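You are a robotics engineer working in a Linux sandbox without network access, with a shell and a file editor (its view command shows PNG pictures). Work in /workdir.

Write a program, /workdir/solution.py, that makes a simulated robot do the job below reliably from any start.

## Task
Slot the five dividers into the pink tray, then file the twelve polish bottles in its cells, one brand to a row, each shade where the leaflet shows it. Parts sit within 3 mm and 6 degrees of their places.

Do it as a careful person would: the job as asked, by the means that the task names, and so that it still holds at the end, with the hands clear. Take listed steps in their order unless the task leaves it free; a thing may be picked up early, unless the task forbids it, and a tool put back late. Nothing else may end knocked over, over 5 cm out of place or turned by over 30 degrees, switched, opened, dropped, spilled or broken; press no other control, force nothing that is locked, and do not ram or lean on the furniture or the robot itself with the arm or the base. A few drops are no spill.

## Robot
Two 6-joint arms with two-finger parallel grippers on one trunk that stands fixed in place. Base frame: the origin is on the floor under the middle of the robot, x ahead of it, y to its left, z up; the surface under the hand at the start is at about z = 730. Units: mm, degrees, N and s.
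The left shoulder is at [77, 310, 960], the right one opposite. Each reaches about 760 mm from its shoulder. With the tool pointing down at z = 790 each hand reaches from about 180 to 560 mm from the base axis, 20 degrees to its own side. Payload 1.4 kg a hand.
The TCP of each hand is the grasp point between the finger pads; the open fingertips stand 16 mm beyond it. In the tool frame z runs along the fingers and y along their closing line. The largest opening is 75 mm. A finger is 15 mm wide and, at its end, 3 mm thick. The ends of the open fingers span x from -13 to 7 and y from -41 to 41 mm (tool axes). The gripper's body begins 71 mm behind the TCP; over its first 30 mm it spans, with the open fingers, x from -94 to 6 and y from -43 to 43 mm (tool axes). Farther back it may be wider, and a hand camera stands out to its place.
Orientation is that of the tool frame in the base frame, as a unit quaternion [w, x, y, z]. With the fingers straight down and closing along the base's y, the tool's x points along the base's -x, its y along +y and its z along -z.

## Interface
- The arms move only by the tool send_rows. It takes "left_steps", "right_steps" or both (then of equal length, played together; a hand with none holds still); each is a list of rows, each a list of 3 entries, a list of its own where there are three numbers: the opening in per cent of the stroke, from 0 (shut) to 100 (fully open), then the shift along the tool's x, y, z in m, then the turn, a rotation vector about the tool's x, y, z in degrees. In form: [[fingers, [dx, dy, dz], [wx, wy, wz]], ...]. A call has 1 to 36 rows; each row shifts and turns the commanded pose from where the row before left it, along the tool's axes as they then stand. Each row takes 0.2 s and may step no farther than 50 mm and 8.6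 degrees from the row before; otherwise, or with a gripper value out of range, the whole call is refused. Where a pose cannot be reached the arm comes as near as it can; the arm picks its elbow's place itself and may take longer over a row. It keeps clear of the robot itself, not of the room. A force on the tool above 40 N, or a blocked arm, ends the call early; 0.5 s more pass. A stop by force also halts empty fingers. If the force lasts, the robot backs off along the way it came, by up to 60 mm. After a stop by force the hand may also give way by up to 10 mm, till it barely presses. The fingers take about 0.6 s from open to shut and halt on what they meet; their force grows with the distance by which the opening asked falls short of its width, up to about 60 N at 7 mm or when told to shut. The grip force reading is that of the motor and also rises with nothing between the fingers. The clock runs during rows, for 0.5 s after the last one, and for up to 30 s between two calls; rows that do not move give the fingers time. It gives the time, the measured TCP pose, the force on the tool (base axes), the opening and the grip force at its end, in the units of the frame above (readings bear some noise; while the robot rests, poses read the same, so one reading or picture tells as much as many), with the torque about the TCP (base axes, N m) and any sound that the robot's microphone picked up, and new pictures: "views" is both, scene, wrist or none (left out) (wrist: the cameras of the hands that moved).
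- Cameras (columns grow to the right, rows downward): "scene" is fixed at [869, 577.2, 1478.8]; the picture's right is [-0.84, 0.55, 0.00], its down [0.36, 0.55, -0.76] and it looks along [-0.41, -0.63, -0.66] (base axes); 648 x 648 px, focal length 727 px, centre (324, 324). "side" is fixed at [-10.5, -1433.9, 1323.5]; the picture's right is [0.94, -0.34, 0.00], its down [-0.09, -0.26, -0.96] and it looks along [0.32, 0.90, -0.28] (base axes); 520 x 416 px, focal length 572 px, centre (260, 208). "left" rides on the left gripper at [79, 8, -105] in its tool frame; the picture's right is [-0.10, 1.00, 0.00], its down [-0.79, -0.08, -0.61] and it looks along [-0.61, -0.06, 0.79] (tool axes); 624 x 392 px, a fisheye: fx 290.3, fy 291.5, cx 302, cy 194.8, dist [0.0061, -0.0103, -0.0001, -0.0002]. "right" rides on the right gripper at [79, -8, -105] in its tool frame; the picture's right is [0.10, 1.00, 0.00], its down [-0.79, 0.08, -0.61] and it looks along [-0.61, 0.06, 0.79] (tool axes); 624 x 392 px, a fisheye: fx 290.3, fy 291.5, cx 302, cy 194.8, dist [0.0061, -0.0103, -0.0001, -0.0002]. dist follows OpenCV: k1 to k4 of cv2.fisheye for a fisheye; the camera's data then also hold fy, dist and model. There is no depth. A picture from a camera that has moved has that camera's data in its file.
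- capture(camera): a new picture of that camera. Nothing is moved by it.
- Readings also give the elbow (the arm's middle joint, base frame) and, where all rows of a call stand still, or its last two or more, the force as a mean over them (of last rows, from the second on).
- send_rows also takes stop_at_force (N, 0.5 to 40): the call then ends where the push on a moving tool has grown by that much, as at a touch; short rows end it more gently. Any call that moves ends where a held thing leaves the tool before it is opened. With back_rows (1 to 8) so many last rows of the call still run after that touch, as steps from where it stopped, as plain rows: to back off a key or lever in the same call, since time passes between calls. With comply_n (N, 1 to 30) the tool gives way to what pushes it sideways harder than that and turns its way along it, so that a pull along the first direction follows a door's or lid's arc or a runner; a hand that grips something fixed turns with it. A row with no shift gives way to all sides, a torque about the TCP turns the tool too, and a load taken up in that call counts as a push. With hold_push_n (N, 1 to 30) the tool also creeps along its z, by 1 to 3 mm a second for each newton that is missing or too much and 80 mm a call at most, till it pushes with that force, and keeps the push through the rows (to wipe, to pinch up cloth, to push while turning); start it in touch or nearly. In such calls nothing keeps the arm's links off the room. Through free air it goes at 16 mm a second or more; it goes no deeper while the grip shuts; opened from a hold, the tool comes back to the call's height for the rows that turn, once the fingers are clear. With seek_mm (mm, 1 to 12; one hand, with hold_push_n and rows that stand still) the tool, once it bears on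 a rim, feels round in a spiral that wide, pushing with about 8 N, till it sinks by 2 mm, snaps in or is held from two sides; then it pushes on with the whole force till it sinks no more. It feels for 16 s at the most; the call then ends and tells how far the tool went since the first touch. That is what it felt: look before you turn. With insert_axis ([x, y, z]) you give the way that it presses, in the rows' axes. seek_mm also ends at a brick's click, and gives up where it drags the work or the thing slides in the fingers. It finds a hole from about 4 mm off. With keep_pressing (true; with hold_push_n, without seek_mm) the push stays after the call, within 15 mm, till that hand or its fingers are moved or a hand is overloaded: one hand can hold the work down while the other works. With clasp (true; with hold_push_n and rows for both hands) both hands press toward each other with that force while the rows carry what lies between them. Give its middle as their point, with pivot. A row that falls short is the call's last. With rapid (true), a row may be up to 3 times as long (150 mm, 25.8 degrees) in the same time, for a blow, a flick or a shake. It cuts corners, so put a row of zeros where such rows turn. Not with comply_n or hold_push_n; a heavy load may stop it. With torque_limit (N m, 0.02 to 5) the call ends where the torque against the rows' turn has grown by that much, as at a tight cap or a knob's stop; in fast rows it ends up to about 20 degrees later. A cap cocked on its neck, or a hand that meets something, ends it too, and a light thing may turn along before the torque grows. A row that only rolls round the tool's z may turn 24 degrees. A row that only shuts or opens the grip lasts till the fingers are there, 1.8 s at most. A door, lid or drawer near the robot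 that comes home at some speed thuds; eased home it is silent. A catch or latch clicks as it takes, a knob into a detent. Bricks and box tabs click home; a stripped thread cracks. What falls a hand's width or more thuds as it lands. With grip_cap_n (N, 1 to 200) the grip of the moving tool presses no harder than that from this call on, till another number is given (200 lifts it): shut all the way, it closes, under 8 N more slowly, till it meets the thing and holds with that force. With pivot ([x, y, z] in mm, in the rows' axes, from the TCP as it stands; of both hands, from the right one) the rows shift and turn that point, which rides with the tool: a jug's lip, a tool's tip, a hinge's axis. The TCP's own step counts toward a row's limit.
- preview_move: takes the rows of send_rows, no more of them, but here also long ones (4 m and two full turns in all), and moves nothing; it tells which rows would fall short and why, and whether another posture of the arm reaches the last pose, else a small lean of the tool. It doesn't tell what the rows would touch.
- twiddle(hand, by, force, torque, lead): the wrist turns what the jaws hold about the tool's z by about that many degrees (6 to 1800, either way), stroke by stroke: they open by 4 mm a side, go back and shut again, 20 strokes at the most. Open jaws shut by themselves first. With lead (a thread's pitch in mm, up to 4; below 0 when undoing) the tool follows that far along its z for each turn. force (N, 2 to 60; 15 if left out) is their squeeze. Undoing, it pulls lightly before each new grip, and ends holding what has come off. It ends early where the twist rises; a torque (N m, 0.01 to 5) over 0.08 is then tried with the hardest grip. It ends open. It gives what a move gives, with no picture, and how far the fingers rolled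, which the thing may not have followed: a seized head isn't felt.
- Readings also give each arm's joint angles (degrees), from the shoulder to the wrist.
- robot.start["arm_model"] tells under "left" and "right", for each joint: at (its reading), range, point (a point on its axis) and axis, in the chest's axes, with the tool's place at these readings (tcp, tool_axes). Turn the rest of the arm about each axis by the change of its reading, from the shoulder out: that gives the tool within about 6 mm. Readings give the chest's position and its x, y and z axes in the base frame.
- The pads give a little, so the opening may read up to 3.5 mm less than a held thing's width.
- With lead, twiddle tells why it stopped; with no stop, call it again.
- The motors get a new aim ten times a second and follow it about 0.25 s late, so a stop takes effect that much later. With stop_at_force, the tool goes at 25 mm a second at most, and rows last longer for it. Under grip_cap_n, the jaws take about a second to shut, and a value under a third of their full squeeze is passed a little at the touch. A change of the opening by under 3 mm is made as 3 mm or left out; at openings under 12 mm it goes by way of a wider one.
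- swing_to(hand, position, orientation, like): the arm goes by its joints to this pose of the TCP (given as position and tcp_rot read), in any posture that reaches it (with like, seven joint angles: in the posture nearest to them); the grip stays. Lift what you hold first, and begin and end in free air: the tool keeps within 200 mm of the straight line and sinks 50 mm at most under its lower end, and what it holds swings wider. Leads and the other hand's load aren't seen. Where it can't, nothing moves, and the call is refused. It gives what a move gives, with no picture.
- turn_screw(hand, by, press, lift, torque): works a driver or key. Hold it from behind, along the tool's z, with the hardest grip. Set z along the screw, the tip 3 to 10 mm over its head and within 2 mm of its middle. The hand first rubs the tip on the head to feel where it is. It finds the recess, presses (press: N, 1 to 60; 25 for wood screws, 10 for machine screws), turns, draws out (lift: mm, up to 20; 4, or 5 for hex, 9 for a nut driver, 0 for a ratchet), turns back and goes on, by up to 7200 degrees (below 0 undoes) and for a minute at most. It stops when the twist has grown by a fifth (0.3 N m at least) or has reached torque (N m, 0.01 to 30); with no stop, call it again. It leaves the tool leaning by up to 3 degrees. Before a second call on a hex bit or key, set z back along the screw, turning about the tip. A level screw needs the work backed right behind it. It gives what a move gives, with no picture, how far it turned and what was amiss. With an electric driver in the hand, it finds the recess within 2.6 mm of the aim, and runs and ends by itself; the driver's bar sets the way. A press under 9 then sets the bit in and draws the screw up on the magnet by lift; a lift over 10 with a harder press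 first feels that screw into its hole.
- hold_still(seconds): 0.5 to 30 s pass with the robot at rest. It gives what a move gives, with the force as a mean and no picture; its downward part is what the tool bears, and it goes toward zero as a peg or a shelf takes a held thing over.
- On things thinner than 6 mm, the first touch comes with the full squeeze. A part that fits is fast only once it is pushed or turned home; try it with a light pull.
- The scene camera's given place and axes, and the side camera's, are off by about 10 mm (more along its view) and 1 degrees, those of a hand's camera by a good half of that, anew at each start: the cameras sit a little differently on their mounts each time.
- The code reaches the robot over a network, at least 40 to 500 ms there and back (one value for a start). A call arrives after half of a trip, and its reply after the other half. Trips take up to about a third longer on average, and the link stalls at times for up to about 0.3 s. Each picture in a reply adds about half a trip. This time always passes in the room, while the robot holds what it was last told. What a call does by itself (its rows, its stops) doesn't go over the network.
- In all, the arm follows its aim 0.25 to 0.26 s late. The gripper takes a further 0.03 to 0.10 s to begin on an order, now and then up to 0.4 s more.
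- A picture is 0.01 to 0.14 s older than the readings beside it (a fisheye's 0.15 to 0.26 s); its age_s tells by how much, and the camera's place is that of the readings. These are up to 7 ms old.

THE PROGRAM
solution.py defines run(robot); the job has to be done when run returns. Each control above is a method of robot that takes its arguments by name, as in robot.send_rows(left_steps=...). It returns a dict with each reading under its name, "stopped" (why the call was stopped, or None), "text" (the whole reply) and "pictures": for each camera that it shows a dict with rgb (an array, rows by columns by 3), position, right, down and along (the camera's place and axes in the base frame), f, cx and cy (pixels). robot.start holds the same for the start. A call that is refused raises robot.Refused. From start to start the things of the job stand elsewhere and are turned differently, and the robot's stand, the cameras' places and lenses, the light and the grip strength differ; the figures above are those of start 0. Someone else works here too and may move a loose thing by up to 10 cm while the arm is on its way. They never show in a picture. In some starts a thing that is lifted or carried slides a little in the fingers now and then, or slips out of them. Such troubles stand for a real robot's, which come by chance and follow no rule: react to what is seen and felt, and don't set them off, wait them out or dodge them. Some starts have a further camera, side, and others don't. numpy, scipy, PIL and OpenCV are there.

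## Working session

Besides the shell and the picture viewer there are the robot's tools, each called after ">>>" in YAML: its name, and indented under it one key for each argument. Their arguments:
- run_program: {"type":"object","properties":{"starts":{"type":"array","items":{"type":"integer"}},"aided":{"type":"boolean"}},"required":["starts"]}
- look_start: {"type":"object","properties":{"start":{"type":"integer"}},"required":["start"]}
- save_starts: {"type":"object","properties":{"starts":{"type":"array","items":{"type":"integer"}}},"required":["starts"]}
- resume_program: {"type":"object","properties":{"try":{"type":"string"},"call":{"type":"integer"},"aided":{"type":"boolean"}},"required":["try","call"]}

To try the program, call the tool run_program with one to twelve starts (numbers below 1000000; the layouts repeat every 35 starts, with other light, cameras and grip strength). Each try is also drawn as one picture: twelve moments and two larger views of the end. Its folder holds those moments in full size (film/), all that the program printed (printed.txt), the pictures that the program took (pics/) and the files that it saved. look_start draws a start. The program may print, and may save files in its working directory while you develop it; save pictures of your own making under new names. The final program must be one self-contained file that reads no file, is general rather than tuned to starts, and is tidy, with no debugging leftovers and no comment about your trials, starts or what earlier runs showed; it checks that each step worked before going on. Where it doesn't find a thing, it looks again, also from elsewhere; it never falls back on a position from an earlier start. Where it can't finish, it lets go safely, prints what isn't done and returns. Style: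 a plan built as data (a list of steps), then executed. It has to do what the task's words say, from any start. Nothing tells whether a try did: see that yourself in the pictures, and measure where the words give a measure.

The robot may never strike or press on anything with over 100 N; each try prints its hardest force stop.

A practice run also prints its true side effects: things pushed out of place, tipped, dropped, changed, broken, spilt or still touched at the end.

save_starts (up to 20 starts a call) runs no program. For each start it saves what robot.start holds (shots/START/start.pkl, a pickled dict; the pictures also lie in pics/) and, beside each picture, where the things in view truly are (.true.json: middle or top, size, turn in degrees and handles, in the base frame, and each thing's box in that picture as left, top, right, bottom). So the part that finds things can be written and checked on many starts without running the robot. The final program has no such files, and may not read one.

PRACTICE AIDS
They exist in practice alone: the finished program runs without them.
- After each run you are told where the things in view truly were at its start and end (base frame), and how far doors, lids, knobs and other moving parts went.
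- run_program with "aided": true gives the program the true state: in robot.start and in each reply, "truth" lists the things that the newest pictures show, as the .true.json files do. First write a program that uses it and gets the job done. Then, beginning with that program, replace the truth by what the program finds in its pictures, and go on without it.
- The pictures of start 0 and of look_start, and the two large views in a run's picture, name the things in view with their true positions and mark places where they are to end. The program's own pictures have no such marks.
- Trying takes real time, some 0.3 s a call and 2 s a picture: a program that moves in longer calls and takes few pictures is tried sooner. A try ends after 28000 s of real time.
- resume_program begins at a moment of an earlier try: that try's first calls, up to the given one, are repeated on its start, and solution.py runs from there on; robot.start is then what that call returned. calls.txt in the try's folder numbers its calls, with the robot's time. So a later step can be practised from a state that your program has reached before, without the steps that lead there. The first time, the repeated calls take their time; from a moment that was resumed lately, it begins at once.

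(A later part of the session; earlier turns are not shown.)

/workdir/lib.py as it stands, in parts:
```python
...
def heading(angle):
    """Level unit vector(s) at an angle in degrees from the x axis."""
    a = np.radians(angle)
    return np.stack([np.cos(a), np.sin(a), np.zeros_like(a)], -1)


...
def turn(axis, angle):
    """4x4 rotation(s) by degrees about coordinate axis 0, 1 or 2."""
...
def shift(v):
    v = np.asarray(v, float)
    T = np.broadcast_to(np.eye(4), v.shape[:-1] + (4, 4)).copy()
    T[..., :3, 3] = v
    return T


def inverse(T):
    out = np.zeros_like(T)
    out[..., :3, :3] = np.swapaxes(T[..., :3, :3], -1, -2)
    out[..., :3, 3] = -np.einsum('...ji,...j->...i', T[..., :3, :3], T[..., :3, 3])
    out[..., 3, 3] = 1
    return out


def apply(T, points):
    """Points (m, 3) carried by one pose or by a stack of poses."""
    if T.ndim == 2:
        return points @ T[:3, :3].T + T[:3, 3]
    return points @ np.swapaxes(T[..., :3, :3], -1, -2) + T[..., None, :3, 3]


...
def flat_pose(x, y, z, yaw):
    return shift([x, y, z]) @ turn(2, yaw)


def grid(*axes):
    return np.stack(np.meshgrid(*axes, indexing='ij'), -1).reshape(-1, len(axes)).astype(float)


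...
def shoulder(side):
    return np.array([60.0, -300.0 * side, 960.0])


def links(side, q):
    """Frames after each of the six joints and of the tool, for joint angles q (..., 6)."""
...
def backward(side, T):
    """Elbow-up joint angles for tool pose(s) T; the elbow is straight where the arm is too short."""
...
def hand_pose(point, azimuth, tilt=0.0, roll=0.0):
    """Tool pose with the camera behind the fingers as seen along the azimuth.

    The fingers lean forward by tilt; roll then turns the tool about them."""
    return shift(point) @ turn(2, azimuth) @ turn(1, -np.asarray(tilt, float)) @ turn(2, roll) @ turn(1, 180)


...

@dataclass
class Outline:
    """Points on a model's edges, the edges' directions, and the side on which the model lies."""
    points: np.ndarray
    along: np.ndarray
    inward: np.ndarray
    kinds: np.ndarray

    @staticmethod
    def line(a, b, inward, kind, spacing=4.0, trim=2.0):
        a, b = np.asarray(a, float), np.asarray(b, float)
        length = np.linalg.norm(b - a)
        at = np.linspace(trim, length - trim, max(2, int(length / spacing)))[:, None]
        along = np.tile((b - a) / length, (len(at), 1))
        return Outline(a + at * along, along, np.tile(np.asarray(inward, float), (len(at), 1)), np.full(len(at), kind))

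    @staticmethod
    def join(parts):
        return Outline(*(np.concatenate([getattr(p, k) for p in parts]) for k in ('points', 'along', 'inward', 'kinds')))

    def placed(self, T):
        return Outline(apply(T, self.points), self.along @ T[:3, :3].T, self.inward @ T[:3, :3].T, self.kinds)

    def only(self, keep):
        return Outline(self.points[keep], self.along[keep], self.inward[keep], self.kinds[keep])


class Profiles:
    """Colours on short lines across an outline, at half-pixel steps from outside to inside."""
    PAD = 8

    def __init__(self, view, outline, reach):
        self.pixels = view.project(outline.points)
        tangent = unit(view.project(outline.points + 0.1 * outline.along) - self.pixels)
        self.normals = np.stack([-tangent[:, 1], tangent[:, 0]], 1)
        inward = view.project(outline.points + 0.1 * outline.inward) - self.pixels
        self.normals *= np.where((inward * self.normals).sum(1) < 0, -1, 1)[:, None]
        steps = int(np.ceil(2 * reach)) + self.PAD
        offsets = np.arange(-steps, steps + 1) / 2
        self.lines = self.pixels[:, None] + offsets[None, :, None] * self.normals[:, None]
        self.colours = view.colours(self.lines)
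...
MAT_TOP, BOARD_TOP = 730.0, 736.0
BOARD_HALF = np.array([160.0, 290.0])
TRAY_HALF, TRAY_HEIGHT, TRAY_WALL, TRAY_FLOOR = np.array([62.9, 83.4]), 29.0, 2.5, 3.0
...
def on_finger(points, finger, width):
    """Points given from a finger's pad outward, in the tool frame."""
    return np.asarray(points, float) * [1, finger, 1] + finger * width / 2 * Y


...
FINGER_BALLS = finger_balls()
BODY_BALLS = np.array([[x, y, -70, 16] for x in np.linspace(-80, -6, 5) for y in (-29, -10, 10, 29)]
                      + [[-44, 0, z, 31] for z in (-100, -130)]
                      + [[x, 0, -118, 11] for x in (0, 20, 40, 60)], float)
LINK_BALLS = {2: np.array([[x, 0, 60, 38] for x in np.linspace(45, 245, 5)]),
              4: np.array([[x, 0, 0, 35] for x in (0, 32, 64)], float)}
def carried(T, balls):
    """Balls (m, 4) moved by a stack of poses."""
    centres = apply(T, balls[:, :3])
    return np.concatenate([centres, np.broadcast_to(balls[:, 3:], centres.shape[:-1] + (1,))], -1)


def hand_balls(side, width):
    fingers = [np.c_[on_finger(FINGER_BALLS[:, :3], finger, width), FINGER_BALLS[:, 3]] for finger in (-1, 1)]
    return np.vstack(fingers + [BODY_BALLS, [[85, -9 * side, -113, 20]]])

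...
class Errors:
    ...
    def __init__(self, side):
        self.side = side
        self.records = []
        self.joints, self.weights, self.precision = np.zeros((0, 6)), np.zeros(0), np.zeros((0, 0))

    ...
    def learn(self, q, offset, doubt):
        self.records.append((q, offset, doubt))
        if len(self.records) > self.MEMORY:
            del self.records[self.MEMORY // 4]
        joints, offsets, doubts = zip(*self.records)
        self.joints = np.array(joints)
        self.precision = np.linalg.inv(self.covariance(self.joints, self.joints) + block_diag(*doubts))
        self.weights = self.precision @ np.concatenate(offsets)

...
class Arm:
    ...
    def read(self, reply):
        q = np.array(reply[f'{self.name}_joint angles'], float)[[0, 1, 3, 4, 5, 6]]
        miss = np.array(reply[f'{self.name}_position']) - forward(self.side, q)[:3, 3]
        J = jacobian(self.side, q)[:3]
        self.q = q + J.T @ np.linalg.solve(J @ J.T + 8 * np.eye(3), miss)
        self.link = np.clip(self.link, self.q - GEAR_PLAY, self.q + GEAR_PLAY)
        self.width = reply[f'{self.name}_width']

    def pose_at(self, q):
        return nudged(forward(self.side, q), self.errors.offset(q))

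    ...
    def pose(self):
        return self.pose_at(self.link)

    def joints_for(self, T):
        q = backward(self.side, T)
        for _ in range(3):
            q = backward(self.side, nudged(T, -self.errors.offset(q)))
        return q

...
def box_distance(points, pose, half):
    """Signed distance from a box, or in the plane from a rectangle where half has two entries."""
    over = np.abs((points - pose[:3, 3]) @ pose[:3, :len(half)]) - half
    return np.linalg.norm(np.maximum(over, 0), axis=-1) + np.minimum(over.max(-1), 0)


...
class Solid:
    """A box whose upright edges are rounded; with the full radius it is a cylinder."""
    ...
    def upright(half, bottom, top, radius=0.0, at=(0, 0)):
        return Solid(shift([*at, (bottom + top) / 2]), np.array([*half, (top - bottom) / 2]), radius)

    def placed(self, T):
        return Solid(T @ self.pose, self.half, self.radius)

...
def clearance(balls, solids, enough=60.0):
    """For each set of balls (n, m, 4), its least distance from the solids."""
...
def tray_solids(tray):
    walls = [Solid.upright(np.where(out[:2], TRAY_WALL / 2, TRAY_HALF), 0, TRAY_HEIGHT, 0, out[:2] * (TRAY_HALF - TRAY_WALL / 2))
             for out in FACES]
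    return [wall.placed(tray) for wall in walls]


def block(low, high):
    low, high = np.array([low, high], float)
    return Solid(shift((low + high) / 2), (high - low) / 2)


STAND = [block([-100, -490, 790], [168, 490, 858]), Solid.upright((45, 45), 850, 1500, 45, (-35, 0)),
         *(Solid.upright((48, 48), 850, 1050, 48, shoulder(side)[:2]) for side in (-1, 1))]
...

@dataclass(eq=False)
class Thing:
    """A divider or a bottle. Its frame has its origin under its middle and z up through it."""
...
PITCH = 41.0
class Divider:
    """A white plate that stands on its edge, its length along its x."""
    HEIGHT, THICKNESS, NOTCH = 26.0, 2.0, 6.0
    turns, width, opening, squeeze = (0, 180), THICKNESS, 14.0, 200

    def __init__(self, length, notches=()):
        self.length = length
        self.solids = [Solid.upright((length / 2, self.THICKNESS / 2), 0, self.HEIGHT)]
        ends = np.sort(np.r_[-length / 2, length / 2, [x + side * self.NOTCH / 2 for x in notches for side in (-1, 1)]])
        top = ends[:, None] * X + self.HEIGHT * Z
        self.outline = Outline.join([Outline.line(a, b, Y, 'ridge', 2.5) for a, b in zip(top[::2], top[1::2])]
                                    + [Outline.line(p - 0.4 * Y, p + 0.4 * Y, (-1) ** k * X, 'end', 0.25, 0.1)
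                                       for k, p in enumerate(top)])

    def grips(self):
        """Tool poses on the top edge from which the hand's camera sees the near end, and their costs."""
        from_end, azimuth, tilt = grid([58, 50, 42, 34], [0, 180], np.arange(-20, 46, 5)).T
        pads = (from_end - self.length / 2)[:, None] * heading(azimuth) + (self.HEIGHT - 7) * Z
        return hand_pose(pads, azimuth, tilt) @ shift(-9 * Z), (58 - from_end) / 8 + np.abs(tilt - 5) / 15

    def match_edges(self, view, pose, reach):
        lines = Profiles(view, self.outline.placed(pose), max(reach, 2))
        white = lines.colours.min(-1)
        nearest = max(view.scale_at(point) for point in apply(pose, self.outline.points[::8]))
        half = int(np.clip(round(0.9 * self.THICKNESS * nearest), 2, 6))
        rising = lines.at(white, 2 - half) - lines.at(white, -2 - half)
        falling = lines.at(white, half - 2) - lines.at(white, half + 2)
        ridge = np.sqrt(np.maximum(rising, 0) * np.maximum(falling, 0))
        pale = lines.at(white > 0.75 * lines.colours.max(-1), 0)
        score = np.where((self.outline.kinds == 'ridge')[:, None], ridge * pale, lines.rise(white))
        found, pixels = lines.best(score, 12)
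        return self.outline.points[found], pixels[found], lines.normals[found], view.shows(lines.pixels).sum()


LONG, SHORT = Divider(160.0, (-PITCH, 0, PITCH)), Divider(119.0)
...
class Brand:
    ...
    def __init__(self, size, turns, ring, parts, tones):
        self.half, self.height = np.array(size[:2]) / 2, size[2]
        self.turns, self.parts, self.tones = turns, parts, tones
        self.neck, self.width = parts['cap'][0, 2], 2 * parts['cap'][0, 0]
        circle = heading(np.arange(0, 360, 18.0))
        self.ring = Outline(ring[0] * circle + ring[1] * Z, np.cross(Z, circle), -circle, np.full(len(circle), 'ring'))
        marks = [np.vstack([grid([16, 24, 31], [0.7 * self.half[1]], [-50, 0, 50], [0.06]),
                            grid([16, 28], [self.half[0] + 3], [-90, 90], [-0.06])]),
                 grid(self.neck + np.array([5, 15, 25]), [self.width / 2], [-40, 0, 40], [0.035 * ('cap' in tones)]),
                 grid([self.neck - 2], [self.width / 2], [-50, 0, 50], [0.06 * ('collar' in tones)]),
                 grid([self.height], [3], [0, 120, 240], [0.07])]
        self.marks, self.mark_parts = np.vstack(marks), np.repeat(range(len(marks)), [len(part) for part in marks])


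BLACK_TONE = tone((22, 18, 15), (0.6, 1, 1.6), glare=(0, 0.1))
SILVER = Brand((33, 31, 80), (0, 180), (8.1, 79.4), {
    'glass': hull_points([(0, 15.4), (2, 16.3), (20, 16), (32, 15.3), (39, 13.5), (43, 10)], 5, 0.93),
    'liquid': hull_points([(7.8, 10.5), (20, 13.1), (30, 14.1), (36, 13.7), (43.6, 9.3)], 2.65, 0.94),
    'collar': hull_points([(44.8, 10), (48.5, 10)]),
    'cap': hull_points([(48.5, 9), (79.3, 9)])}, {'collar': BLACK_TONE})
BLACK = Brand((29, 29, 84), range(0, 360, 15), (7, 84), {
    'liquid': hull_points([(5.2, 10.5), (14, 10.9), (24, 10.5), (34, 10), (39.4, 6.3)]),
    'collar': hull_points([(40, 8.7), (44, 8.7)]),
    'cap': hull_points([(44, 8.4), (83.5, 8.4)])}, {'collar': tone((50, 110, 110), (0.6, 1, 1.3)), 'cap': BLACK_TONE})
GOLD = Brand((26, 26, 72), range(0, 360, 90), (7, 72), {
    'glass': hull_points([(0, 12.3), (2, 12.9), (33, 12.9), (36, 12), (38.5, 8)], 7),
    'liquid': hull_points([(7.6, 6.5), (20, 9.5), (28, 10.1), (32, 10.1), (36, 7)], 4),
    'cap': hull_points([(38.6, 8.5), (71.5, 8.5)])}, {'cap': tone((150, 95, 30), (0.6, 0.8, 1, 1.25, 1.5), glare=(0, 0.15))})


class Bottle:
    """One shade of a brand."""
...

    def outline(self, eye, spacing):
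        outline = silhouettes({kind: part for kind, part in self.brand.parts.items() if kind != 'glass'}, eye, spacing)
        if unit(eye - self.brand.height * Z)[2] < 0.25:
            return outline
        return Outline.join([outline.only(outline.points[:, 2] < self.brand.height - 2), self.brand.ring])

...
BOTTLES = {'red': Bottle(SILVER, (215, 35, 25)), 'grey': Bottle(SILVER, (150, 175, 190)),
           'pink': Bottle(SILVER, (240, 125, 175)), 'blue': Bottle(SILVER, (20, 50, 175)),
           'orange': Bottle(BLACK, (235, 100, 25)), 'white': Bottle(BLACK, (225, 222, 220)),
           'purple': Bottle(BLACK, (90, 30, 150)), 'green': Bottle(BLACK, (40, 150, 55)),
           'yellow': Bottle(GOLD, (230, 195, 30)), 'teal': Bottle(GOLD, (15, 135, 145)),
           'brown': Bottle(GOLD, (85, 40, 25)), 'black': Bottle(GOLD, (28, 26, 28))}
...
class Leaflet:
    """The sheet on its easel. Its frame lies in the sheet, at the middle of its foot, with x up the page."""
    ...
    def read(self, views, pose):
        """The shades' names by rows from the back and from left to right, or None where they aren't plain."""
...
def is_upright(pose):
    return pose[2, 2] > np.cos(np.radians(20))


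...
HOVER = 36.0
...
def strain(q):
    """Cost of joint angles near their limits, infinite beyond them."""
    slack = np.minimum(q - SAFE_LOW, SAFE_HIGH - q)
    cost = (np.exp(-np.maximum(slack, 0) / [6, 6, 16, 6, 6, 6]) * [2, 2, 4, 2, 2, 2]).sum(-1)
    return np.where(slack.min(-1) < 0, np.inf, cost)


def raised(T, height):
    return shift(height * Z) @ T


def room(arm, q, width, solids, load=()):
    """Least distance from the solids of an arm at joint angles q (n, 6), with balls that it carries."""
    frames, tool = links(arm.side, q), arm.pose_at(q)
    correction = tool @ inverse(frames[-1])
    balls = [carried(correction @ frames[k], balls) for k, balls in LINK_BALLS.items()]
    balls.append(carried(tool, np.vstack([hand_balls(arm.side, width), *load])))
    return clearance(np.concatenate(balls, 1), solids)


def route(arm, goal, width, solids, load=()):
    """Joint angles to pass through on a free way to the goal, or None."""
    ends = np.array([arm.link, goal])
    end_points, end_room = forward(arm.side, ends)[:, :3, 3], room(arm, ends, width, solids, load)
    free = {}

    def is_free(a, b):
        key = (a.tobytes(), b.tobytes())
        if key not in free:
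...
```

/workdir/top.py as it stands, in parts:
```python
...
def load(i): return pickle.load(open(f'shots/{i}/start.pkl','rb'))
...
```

```bash
cd /workdir && python3 - <<'E'
def sub(p,a,b,cnt=1):
    s=open(p).read();assert a in s,(p,a);open(p,'w').write(s.replace(a,b))
sub('src/d_hand.py','''    """Balls (m, 4) moved by a stack of poses."""
    centres = apply(T, balls[:, :3])
    return np.concatenate([centres, np.broadcast_to(balls[:, 3:], centres.shape[:-1] + (1,))], -1)


def hand_balls(side, width):
    fingers = [np.c_[on_finger(FINGER_BALLS[:, :3], finger, width), FINGER_BALLS[:, 3]] for finger in (-1, 1)]
    return np.vstack(fingers + [BODY_BALLS, [[85, -9 * side, -113, 20]]])''','''    """Balls (..., m, 4) moved by a stack of poses."""
    centres = apply(T, balls[..., :3])
    return np.concatenate([centres, np.broadcast_to(balls[..., 3:], centres.shape[:-1] + (1,))], -1)


def hand_balls(side, width):
    """Balls that fill the hand, in the tool frame, for one opening or for each of several."""
    shut = np.vstack([FINGER_BALLS, FINGER_BALLS * [1, -1, 1, 1], BODY_BALLS, [[85, -9 * side, -113, 20]]])
    finger = np.repeat([1, -1, 0], [len(FINGER_BALLS), len(FINGER_BALLS), len(BODY_BALLS) + 1])
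    return shut + np.multiply.outer(width, np.outer(finger, [0, 0.5, 0, 0]))''')
sub('src/e_arm.py','''    def joints_for(self, T):
        q = backward(self.side, T)
        for _ in range(3):''','''    def joints_for(self, T, rounds=2):
        q = backward(self.side, shift(-self.errors.usual) @ T)
        for _ in range(rounds):''')
sub('src/e_arm.py','''        self.records = []
''','''        self.records, self.usual = [], np.zeros(3)
''')
sub('src/e_arm.py','''        self.joints = np.array(joints)
''','''        self.joints, self.usual = np.array(joints), np.median(offsets, 0)[:3]
''')
sub('src/g_solids.py','[168, 490, 858]','[163, 490, 858]')
sub('src/h_things.py','''@dataclass(eq=False)
class Thing:''','''@dataclass
class Grips:
    """Ways to hold a thing: the tool's poses in its frame as the fingers shut and once they hold it."""
    taking: np.ndarray
    holding: np.ndarray
    width: np.ndarray
    cost: np.ndarray
    PLAY = 13.0

    @property
    def opening(self):
        return self.width + self.PLAY

    def __getitem__(self, which):
        return Grips(self.taking[which], self.holding[which], self.width[which], self.cost[which])


def pinch(points, azimuth, tilt, beyond):
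    """Tool poses whose fingertips pass points by so many millimetres."""
    return hand_pose(points, azimuth, tilt) @ shift(np.multiply.outer(beyond - 16, Z))


@dataclass(eq=False)
class Thing:''')
s=open('src/i_divider.py').read();a=s.index('    def grips(self)');b=s.index('    def match_edges')
s=s[:a]+'''    def grips(self, pose):
        """Pinches on the top edge from which the hand's camera sees the near end; a hand short of room leans aside."""
        from_end, azimuth, tilt, lean = grid([58, 46, 34, 22], [0, 180], np.arange(-20, 51, 5), [0, -3, 3, -6, 6]).T
        pads = (from_end - self.length / 2)[:, None] * heading(azimuth) + (self.HEIGHT - 7) * Z
        holding = pinch(pads, azimuth, tilt, 7)
        return Grips(shift(pads) @ turn(0, lean) @ shift(-pads) @ holding, holding, np.full(len(pads), self.THICKNESS),
                     (58 - from_end) / 8 + np.abs(tilt - 5) / 15 + np.abs(lean) / 1.5)

'''+s[b:]
s=s.replace("    turns, width, opening, squeeze = (0, 180), THICKNESS, 14.0, 200\n","    turns = (0, 180)\n")
open('src/i_divider.py','w').write(s)
sub('src/j_bottle.py','''        self.marks, self.mark_parts = np.vstack(marks), np.repeat(range(len(marks)), [len(part) for part in marks])
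''','''        self.marks, self.mark_parts = np.vstack(marks), np.repeat(range(len(marks)), [len(part) for part in marks])
        girth = self.half[0] * (1.12 if 'glass' in parts else 1)
        self.solids = [Solid.upright((girth, girth), 0, self.neck - 3, girth),
                       Solid.upright((self.width / 2,) * 2, self.neck - 3, self.height, self.width / 2)]

    def standing_grips(self):
        azimuth, tilt = grid(np.arange(0, 360, 10), [-20, -10, 0, 10, 20, 28, 35, 41, 47, 53]).T
        poses = pinch((self.height - 12) * Z, azimuth, tilt, 11)
        return Grips(poses, poses, np.full(len(poses), self.width), np.abs(tilt - 15) / 15)

    def lying_grips(self):
        """Pinches on the cap or the body of a bottle that lies with its x downward."""
        height, flip, swing, tilt, beyond = grid([self.height - 12, self.neck + 12, 28, 17, 7], [-1, 1], [-24, -12, 0, 12, 24],
                                                 np.r_[-50:41:10, 45, 49, 53], [7, 2]).T
        on_cap = height > self.neck
        poses = pinch(height[:, None] * Z, 90 - 90 * flip + swing, tilt + 90 * flip, beyond)
        cost = np.abs(swing) / 8 + (7 - beyond) / 2 + ~on_cap * (2 + (28 - height) / 10)
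        grips = Grips(poses, poses, np.where(on_cap, self.width, 2 * self.half[1]), cost)
        return grips[~on_cap | (clearance(carried(poses, hand_balls(0, self.width)), self.solids[:1]) > 0)]
''')
sub('src/j_bottle.py','''    def outline(self, eye, spacing):''','''        self.solids, self.turns = brand.solids, brand.turns

    def grips(self, pose):
        return self.brand.standing_grips() if is_upright(pose) else self.brand.lying_grips()

    def outline(self, eye, spacing):''')
s=open('src/j_bottle.py').read();s=s.replace("0.3))\n\n        self.solids","0.3))\n        self.solids");open('src/j_bottle.py','w').write(s)
s=open('src/m_space.py').read()
a=s.index('def room(');b=s.index('def route(')
s=s[:a]+'''def room(arm, q, width, solids, load=()):
    """Least distance of an arm at joint angles q (n, 6), with balls that it carries, from the solids and its stand."""
    frames = links(arm.side, q)
    balls = np.concatenate([*(carried(frames[k], balls) for k, balls in LINK_BALLS.items()),
                            *(carried(frames[-1], balls) for balls in (hand_balls(arm.side, width), *load))], 1)
    return np.minimum(clearance(balls, STAND), clearance(carried(arm.pose_at(q) @ inverse(frames[-1]), balls), solids))


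'''+s[b:s.index('@dataclass\nclass Move')]+'''@dataclass
class Move:
    """How a thing gets somewhere: by which arm, in which grip, and to which pose."""
    arm: Arm
    grip: Grips
    target: np.ndarray
    cost: float


def reach_costs(arms, tools, wanted):
    """Rough cost, for each arm, of reaching tool poses; only the wanted ones are examined."""
    wanted = np.broadcast_to(wanted, (len(arms),) + tools.shape[:-2])
    costs = np.full(wanted.shape, np.inf)
    for arm, cost, chosen in zip(arms, costs, wanted):
        cost[chosen] = strain(arm.joints_for(tools[chosen], 0))
    return costs


def work_costs(arms, tools, openings, solids, wanted):
    """Cost, for each arm, of working at tool poses among the solids, and of hovering over them."""
    wanted, openings = np.broadcast_to(wanted, (len(arms),) + tools.shape[:-2]), np.broadcast_to(openings, tools.shape[:-2])
    costs = np.full((len(arms), openings.size), np.inf)
    tools, openings = tools.reshape(-1, 4, 4), openings.ravel()
    for arm, cost, chosen in zip(arms, costs, wanted):
        chosen = np.flatnonzero(chosen)
        for batch in np.array_split(chosen, len(chosen) // 300 + 1):
            cost[batch] = 0
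            for height in (0, HOVER):
                if len(batch):
                    q = arm.joints_for(raised(tools[batch], height))
                    cost[batch] += strain(q) / 2
                    q, batch = q[np.isfinite(cost[batch])], batch[np.isfinite(cost[batch])]
                if len(batch):
                    least = room(arm, q, openings[batch], solids)
                    cost[batch] += np.where(least < 1.5, np.inf, 8 * np.exp(-np.abs(least) / 4))
                    batch = batch[np.isfinite(cost[batch])]
    return costs.reshape(wanted.shape)


def choose_move(arms, grips, picks, targets, solids, onward=None):
    """The easiest move to one of the targets, or None.

    picks is the cost of taking the thing by each arm in each grip, onward that of finishing from the target."""
    ends = [picks] if onward is None else [picks, onward]
    wanted = np.isfinite(ends).any(0)[:, None]

    def totals(costs):
        return sum((end[:, None] + costs).min((0, 2)) for end in ends)

    rough = np.concatenate([totals(reach_costs(arms, batch[:, None] @ grips.holding, wanted))
                            for batch in np.array_split(targets, len(targets) // 100 + 1)])
    order = np.argsort(rough)[:np.isfinite(rough).sum()]
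    for batch in np.array_split(order, len(order) // 16 + 1)[:12] if len(order) else ():
        costs = work_costs(arms, targets[batch, None] @ grips.holding, grips.opening, solids, wanted)
        best = totals(costs).argmin()
        if np.isfinite(totals(costs)[best]):
            arm, grip = np.unravel_index((picks + costs[:, best]).argmin(), picks.shape)
            return Move(arms[arm], grips[grip], targets[batch[best]], totals(costs)[best])
    return None
'''
open('src/m_space.py','w').write(s)
E
cat > src/n_scene.py <<'E'
# ---------------------------------------------------------- what is where

SLOTS = [(LONG, flat_pose(x, 0, TRAY_FLOOR, 90)) for x in (PITCH / 2, -PITCH / 2)]
SLOTS += [(SHORT, flat_pose(0, y, TRAY_FLOOR, 0)) for y in (0, PITCH, -PITCH)]


def cell(row, column):
    """A bottle's place in the tray's frame; rows count from the back, columns from the left."""
    return flat_pose((1 - row) * PITCH, (1.5 - column) * PITCH, TRAY_FLOOR, 90)


class Scene:
    """The things on the table as they were last seen, and how to move one among the others."""

    def __init__(self, table, arms):
        self.table, self.arms = table, arms
        self.sheet, self.things, self.feet = None, [], []

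    def solids(self, *without):
        board = self.table.board
        ground = [block([-900, -900, -100], [900, 900, MAT_TOP - BOARD_TOP]), block([*-BOARD_HALF, -100], [*BOARD_HALF, 0])]
        return ([solid.placed(board) for solid in ground] + [solid.placed(self.sheet) for solid in Leaflet.solids]
                + tray_solids(self.table.tray) + self.feet
                + [solid for thing in self.things if thing.pose is not None and thing not in without for solid in thing.solids])

    def in_tray(self, thing):
        return thing.pose is not None and box_distance(thing.pose[:3, 3], self.table.tray, TRAY_HALF) < 0

    def free_spots(self, thing, radius, others=()):
        """Points on the board with nothing within a radius."""
        points = apply(self.table.board, grid(np.arange(-130, 131, 26), np.arange(-255, 256, 30), [0]))
        balls = np.concatenate([points[:, None] + [10 * Z, 35 * Z, 60 * Z], np.zeros((len(points), 3, 1))], -1)
        room_left = np.minimum(clearance(balls, self.solids(thing)[2:] + list(others), 99), box_distance(points, self.table.tray, TRAY_HALF))
        return points[room_left > radius]

    def standing_places(self, thing, step, others=()):
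        return (shift(self.free_spots(thing, 32, others))[:, None] @ turn(2, np.arange(0, 360, step))).reshape(-1, 4, 4)

    def lying_places(self, thing):
        brand = thing.shape.brand
        middles = shift(self.free_spots(thing, 55) + brand.half[1] * Z)[:, None] @ turn(2, np.arange(0, 360, 30))
        return middles.reshape(-1, 4, 4) @ turn(1, 90) @ shift(-brand.height / 2 * Z)

    def next_move(self, thing, solids):
        """The first move of the easiest way that takes a thing to its place, or None."""
        grips = thing.shape.grips(thing.pose)
        picks = grips.cost + work_costs(self.arms, thing.pose @ grips.taking, grips.opening, solids, True)
        if is_upright(thing.pose):
            goals = self.table.tray @ thing.place @ turn(2, thing.shape.turns)
        else:
            goals = self.standing_places(thing, 30)
        move = choose_move(self.arms, grips, picks, goals, solids)
        if isinstance(thing.shape, Divider) or not np.isfinite(picks).any() or move and move.cost < EASY:
            return move
        if is_upright(thing.pose):
            stops = self.standing_places(thing, 20)
            onward = work_costs(self.arms, goals[:, None] @ grips.holding, grips.opening, solids, True).min(1)
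        else:
            stops = self.lying_places(thing)
            onward = work_costs(self.arms, goals[::len(goals) // 40 | 1, None] @ grips.holding, grips.opening, solids, grips.cost < 1).min(1)
        detour = choose_move(self.arms, grips, picks, stops, solids, onward + grips.cost + DETOUR)
        return min(filter(None, (move, detour)), key=lambda move: move.cost, default=None)


EASY, DETOUR = 14.0, 6.0
E
python3 build.py; cat > t56.py <<'E'
import pickle,sys,time
from lib import *
np.set_printoptions(precision=0,suppress=True,linewidth=200)
def world(s):
    tb,A,lf,order,F,D=pickle.load(open(f'cache/world{s}.pkl','rb'))
    for a in A: a.errors.usual=np.median([r[1] for r in a.errors.records],0)[:3]
    sc=Scene(tb,A);sc.sheet=lf
    for (sh,slot),p in zip(SLOTS,D):
        sc.things.append(Thing('div',sh,p,slot));sc.feet+=[Solid.upright((5,9),0,10,0,(k*(sh.length/2-15),0)).placed(p) for k in(-1,1)]
    for r,row in enumerate(order):
        cols=sorted(range(4),key=lambda c:-min(np.linalg.norm((tb.tray@cell(r,c))[:3,3]-shoulder(k)) for k in(-1,1)))
        sc.things+=[Thing(row[c],BOTTLES[row[c]],F[row[c]],cell(r,c)) for c in cols]
    return sc
if __name__=='__main__':
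  for s in map(int,sys.argv[1:]):
    sc=world(s);out=[];t0=time.time();n=0
    for t in sc.things:
        o=[]
        for k in range(5):
            m=sc.next_move(t,sc.solids(t))
            if m is None:
                m=sc.next_move(t,sc.solids(t,*[u for u in sc.things if not sc.in_tray(u)]))
                o.append('BLOCKED' if m else 'NONE'+('' if is_upright(t.pose) else 'L'))
                if not m: break
            o.append('%s%.0f'%(m.arm.name[0],m.cost));t.pose=m.target;n+=1
            if sc.in_tray(t): break
        t.pose=sc.table.tray@t.place
        if len(o)>1 or m is None or m.cost>10: out.append(t.name+':'+','.join(o))
    print(s,'tray',sc.table.tray[:2,3],n,'%.0fs'%(time.time()-t0),' '.join(out),flush=True)
E
export OMP_NUM_THREADS=1 OPENBLAS_NUM_THREADS=1; timeout 550 python3 t56.py 0 1 2 3 4 5 6 7 > /tmp/a.txt 2>&1 & timeout 550 python3 t56.py 12 13 17 19 21 26 29 30 > /tmp/b.txt 2>&1; wait; cat /tmp/a.txt /tmp/b.txt
```

```text
0 tray [591.   3.] 17 4s 
1 tray [554. -19.] 22 10s div:BLOCKED,l4 grey:r21,l2,r3 red:r20,r2,l3 white:r2,l2
2 tray [403. 140.] 23 19s grey:l10,r2,l1 brown:r17,l3,l1 yellow:r14,l4,l2
3 tray [386. -15.] 19 10s grey:r13,l2,r2
4 tray [454. -67.] 20 10s green:r8,l3 yellow:r14,l3,r1
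5 tray [510. -75.] 21 9s grey:l15,r2,r2 pink:r13,r2,l4
6 tray [607.  40.] 21 9s div:NONE red:r11,l3 black:l23,r3,l3 yellow:r24,l3,l2
7 tray [542.  17.] 21 10s black:l23,r3,l2 yellow:r16,l3,l1
12 tray [542.  14.] 23 11s div:r12 pink:r16,l2,r2 red:r14,l2,r4 brown:r20,r3,l2
13 tray [578.   1.] 21 9s brown:r16,l3,r1 black:l17,r3,l3
17 tray [422. -60.] 18 8s white:r5,l1
19 tray [503.  73.] 21 12s div:r12 green:r15,r3,l2 yellow:r13,l3,l1
21 tray [541.  75.] 19 6s pink:BLOCKED,r24,l2,l5
26 tray [395. -52.] 17 7s 
29 tray [498. 129.] 21 12s grey:l17,r2,l1 yellow:r15,l3,l1
30 tray [559.  14.] 18 7s pink:r16,l2,l2 black:NONEL
```

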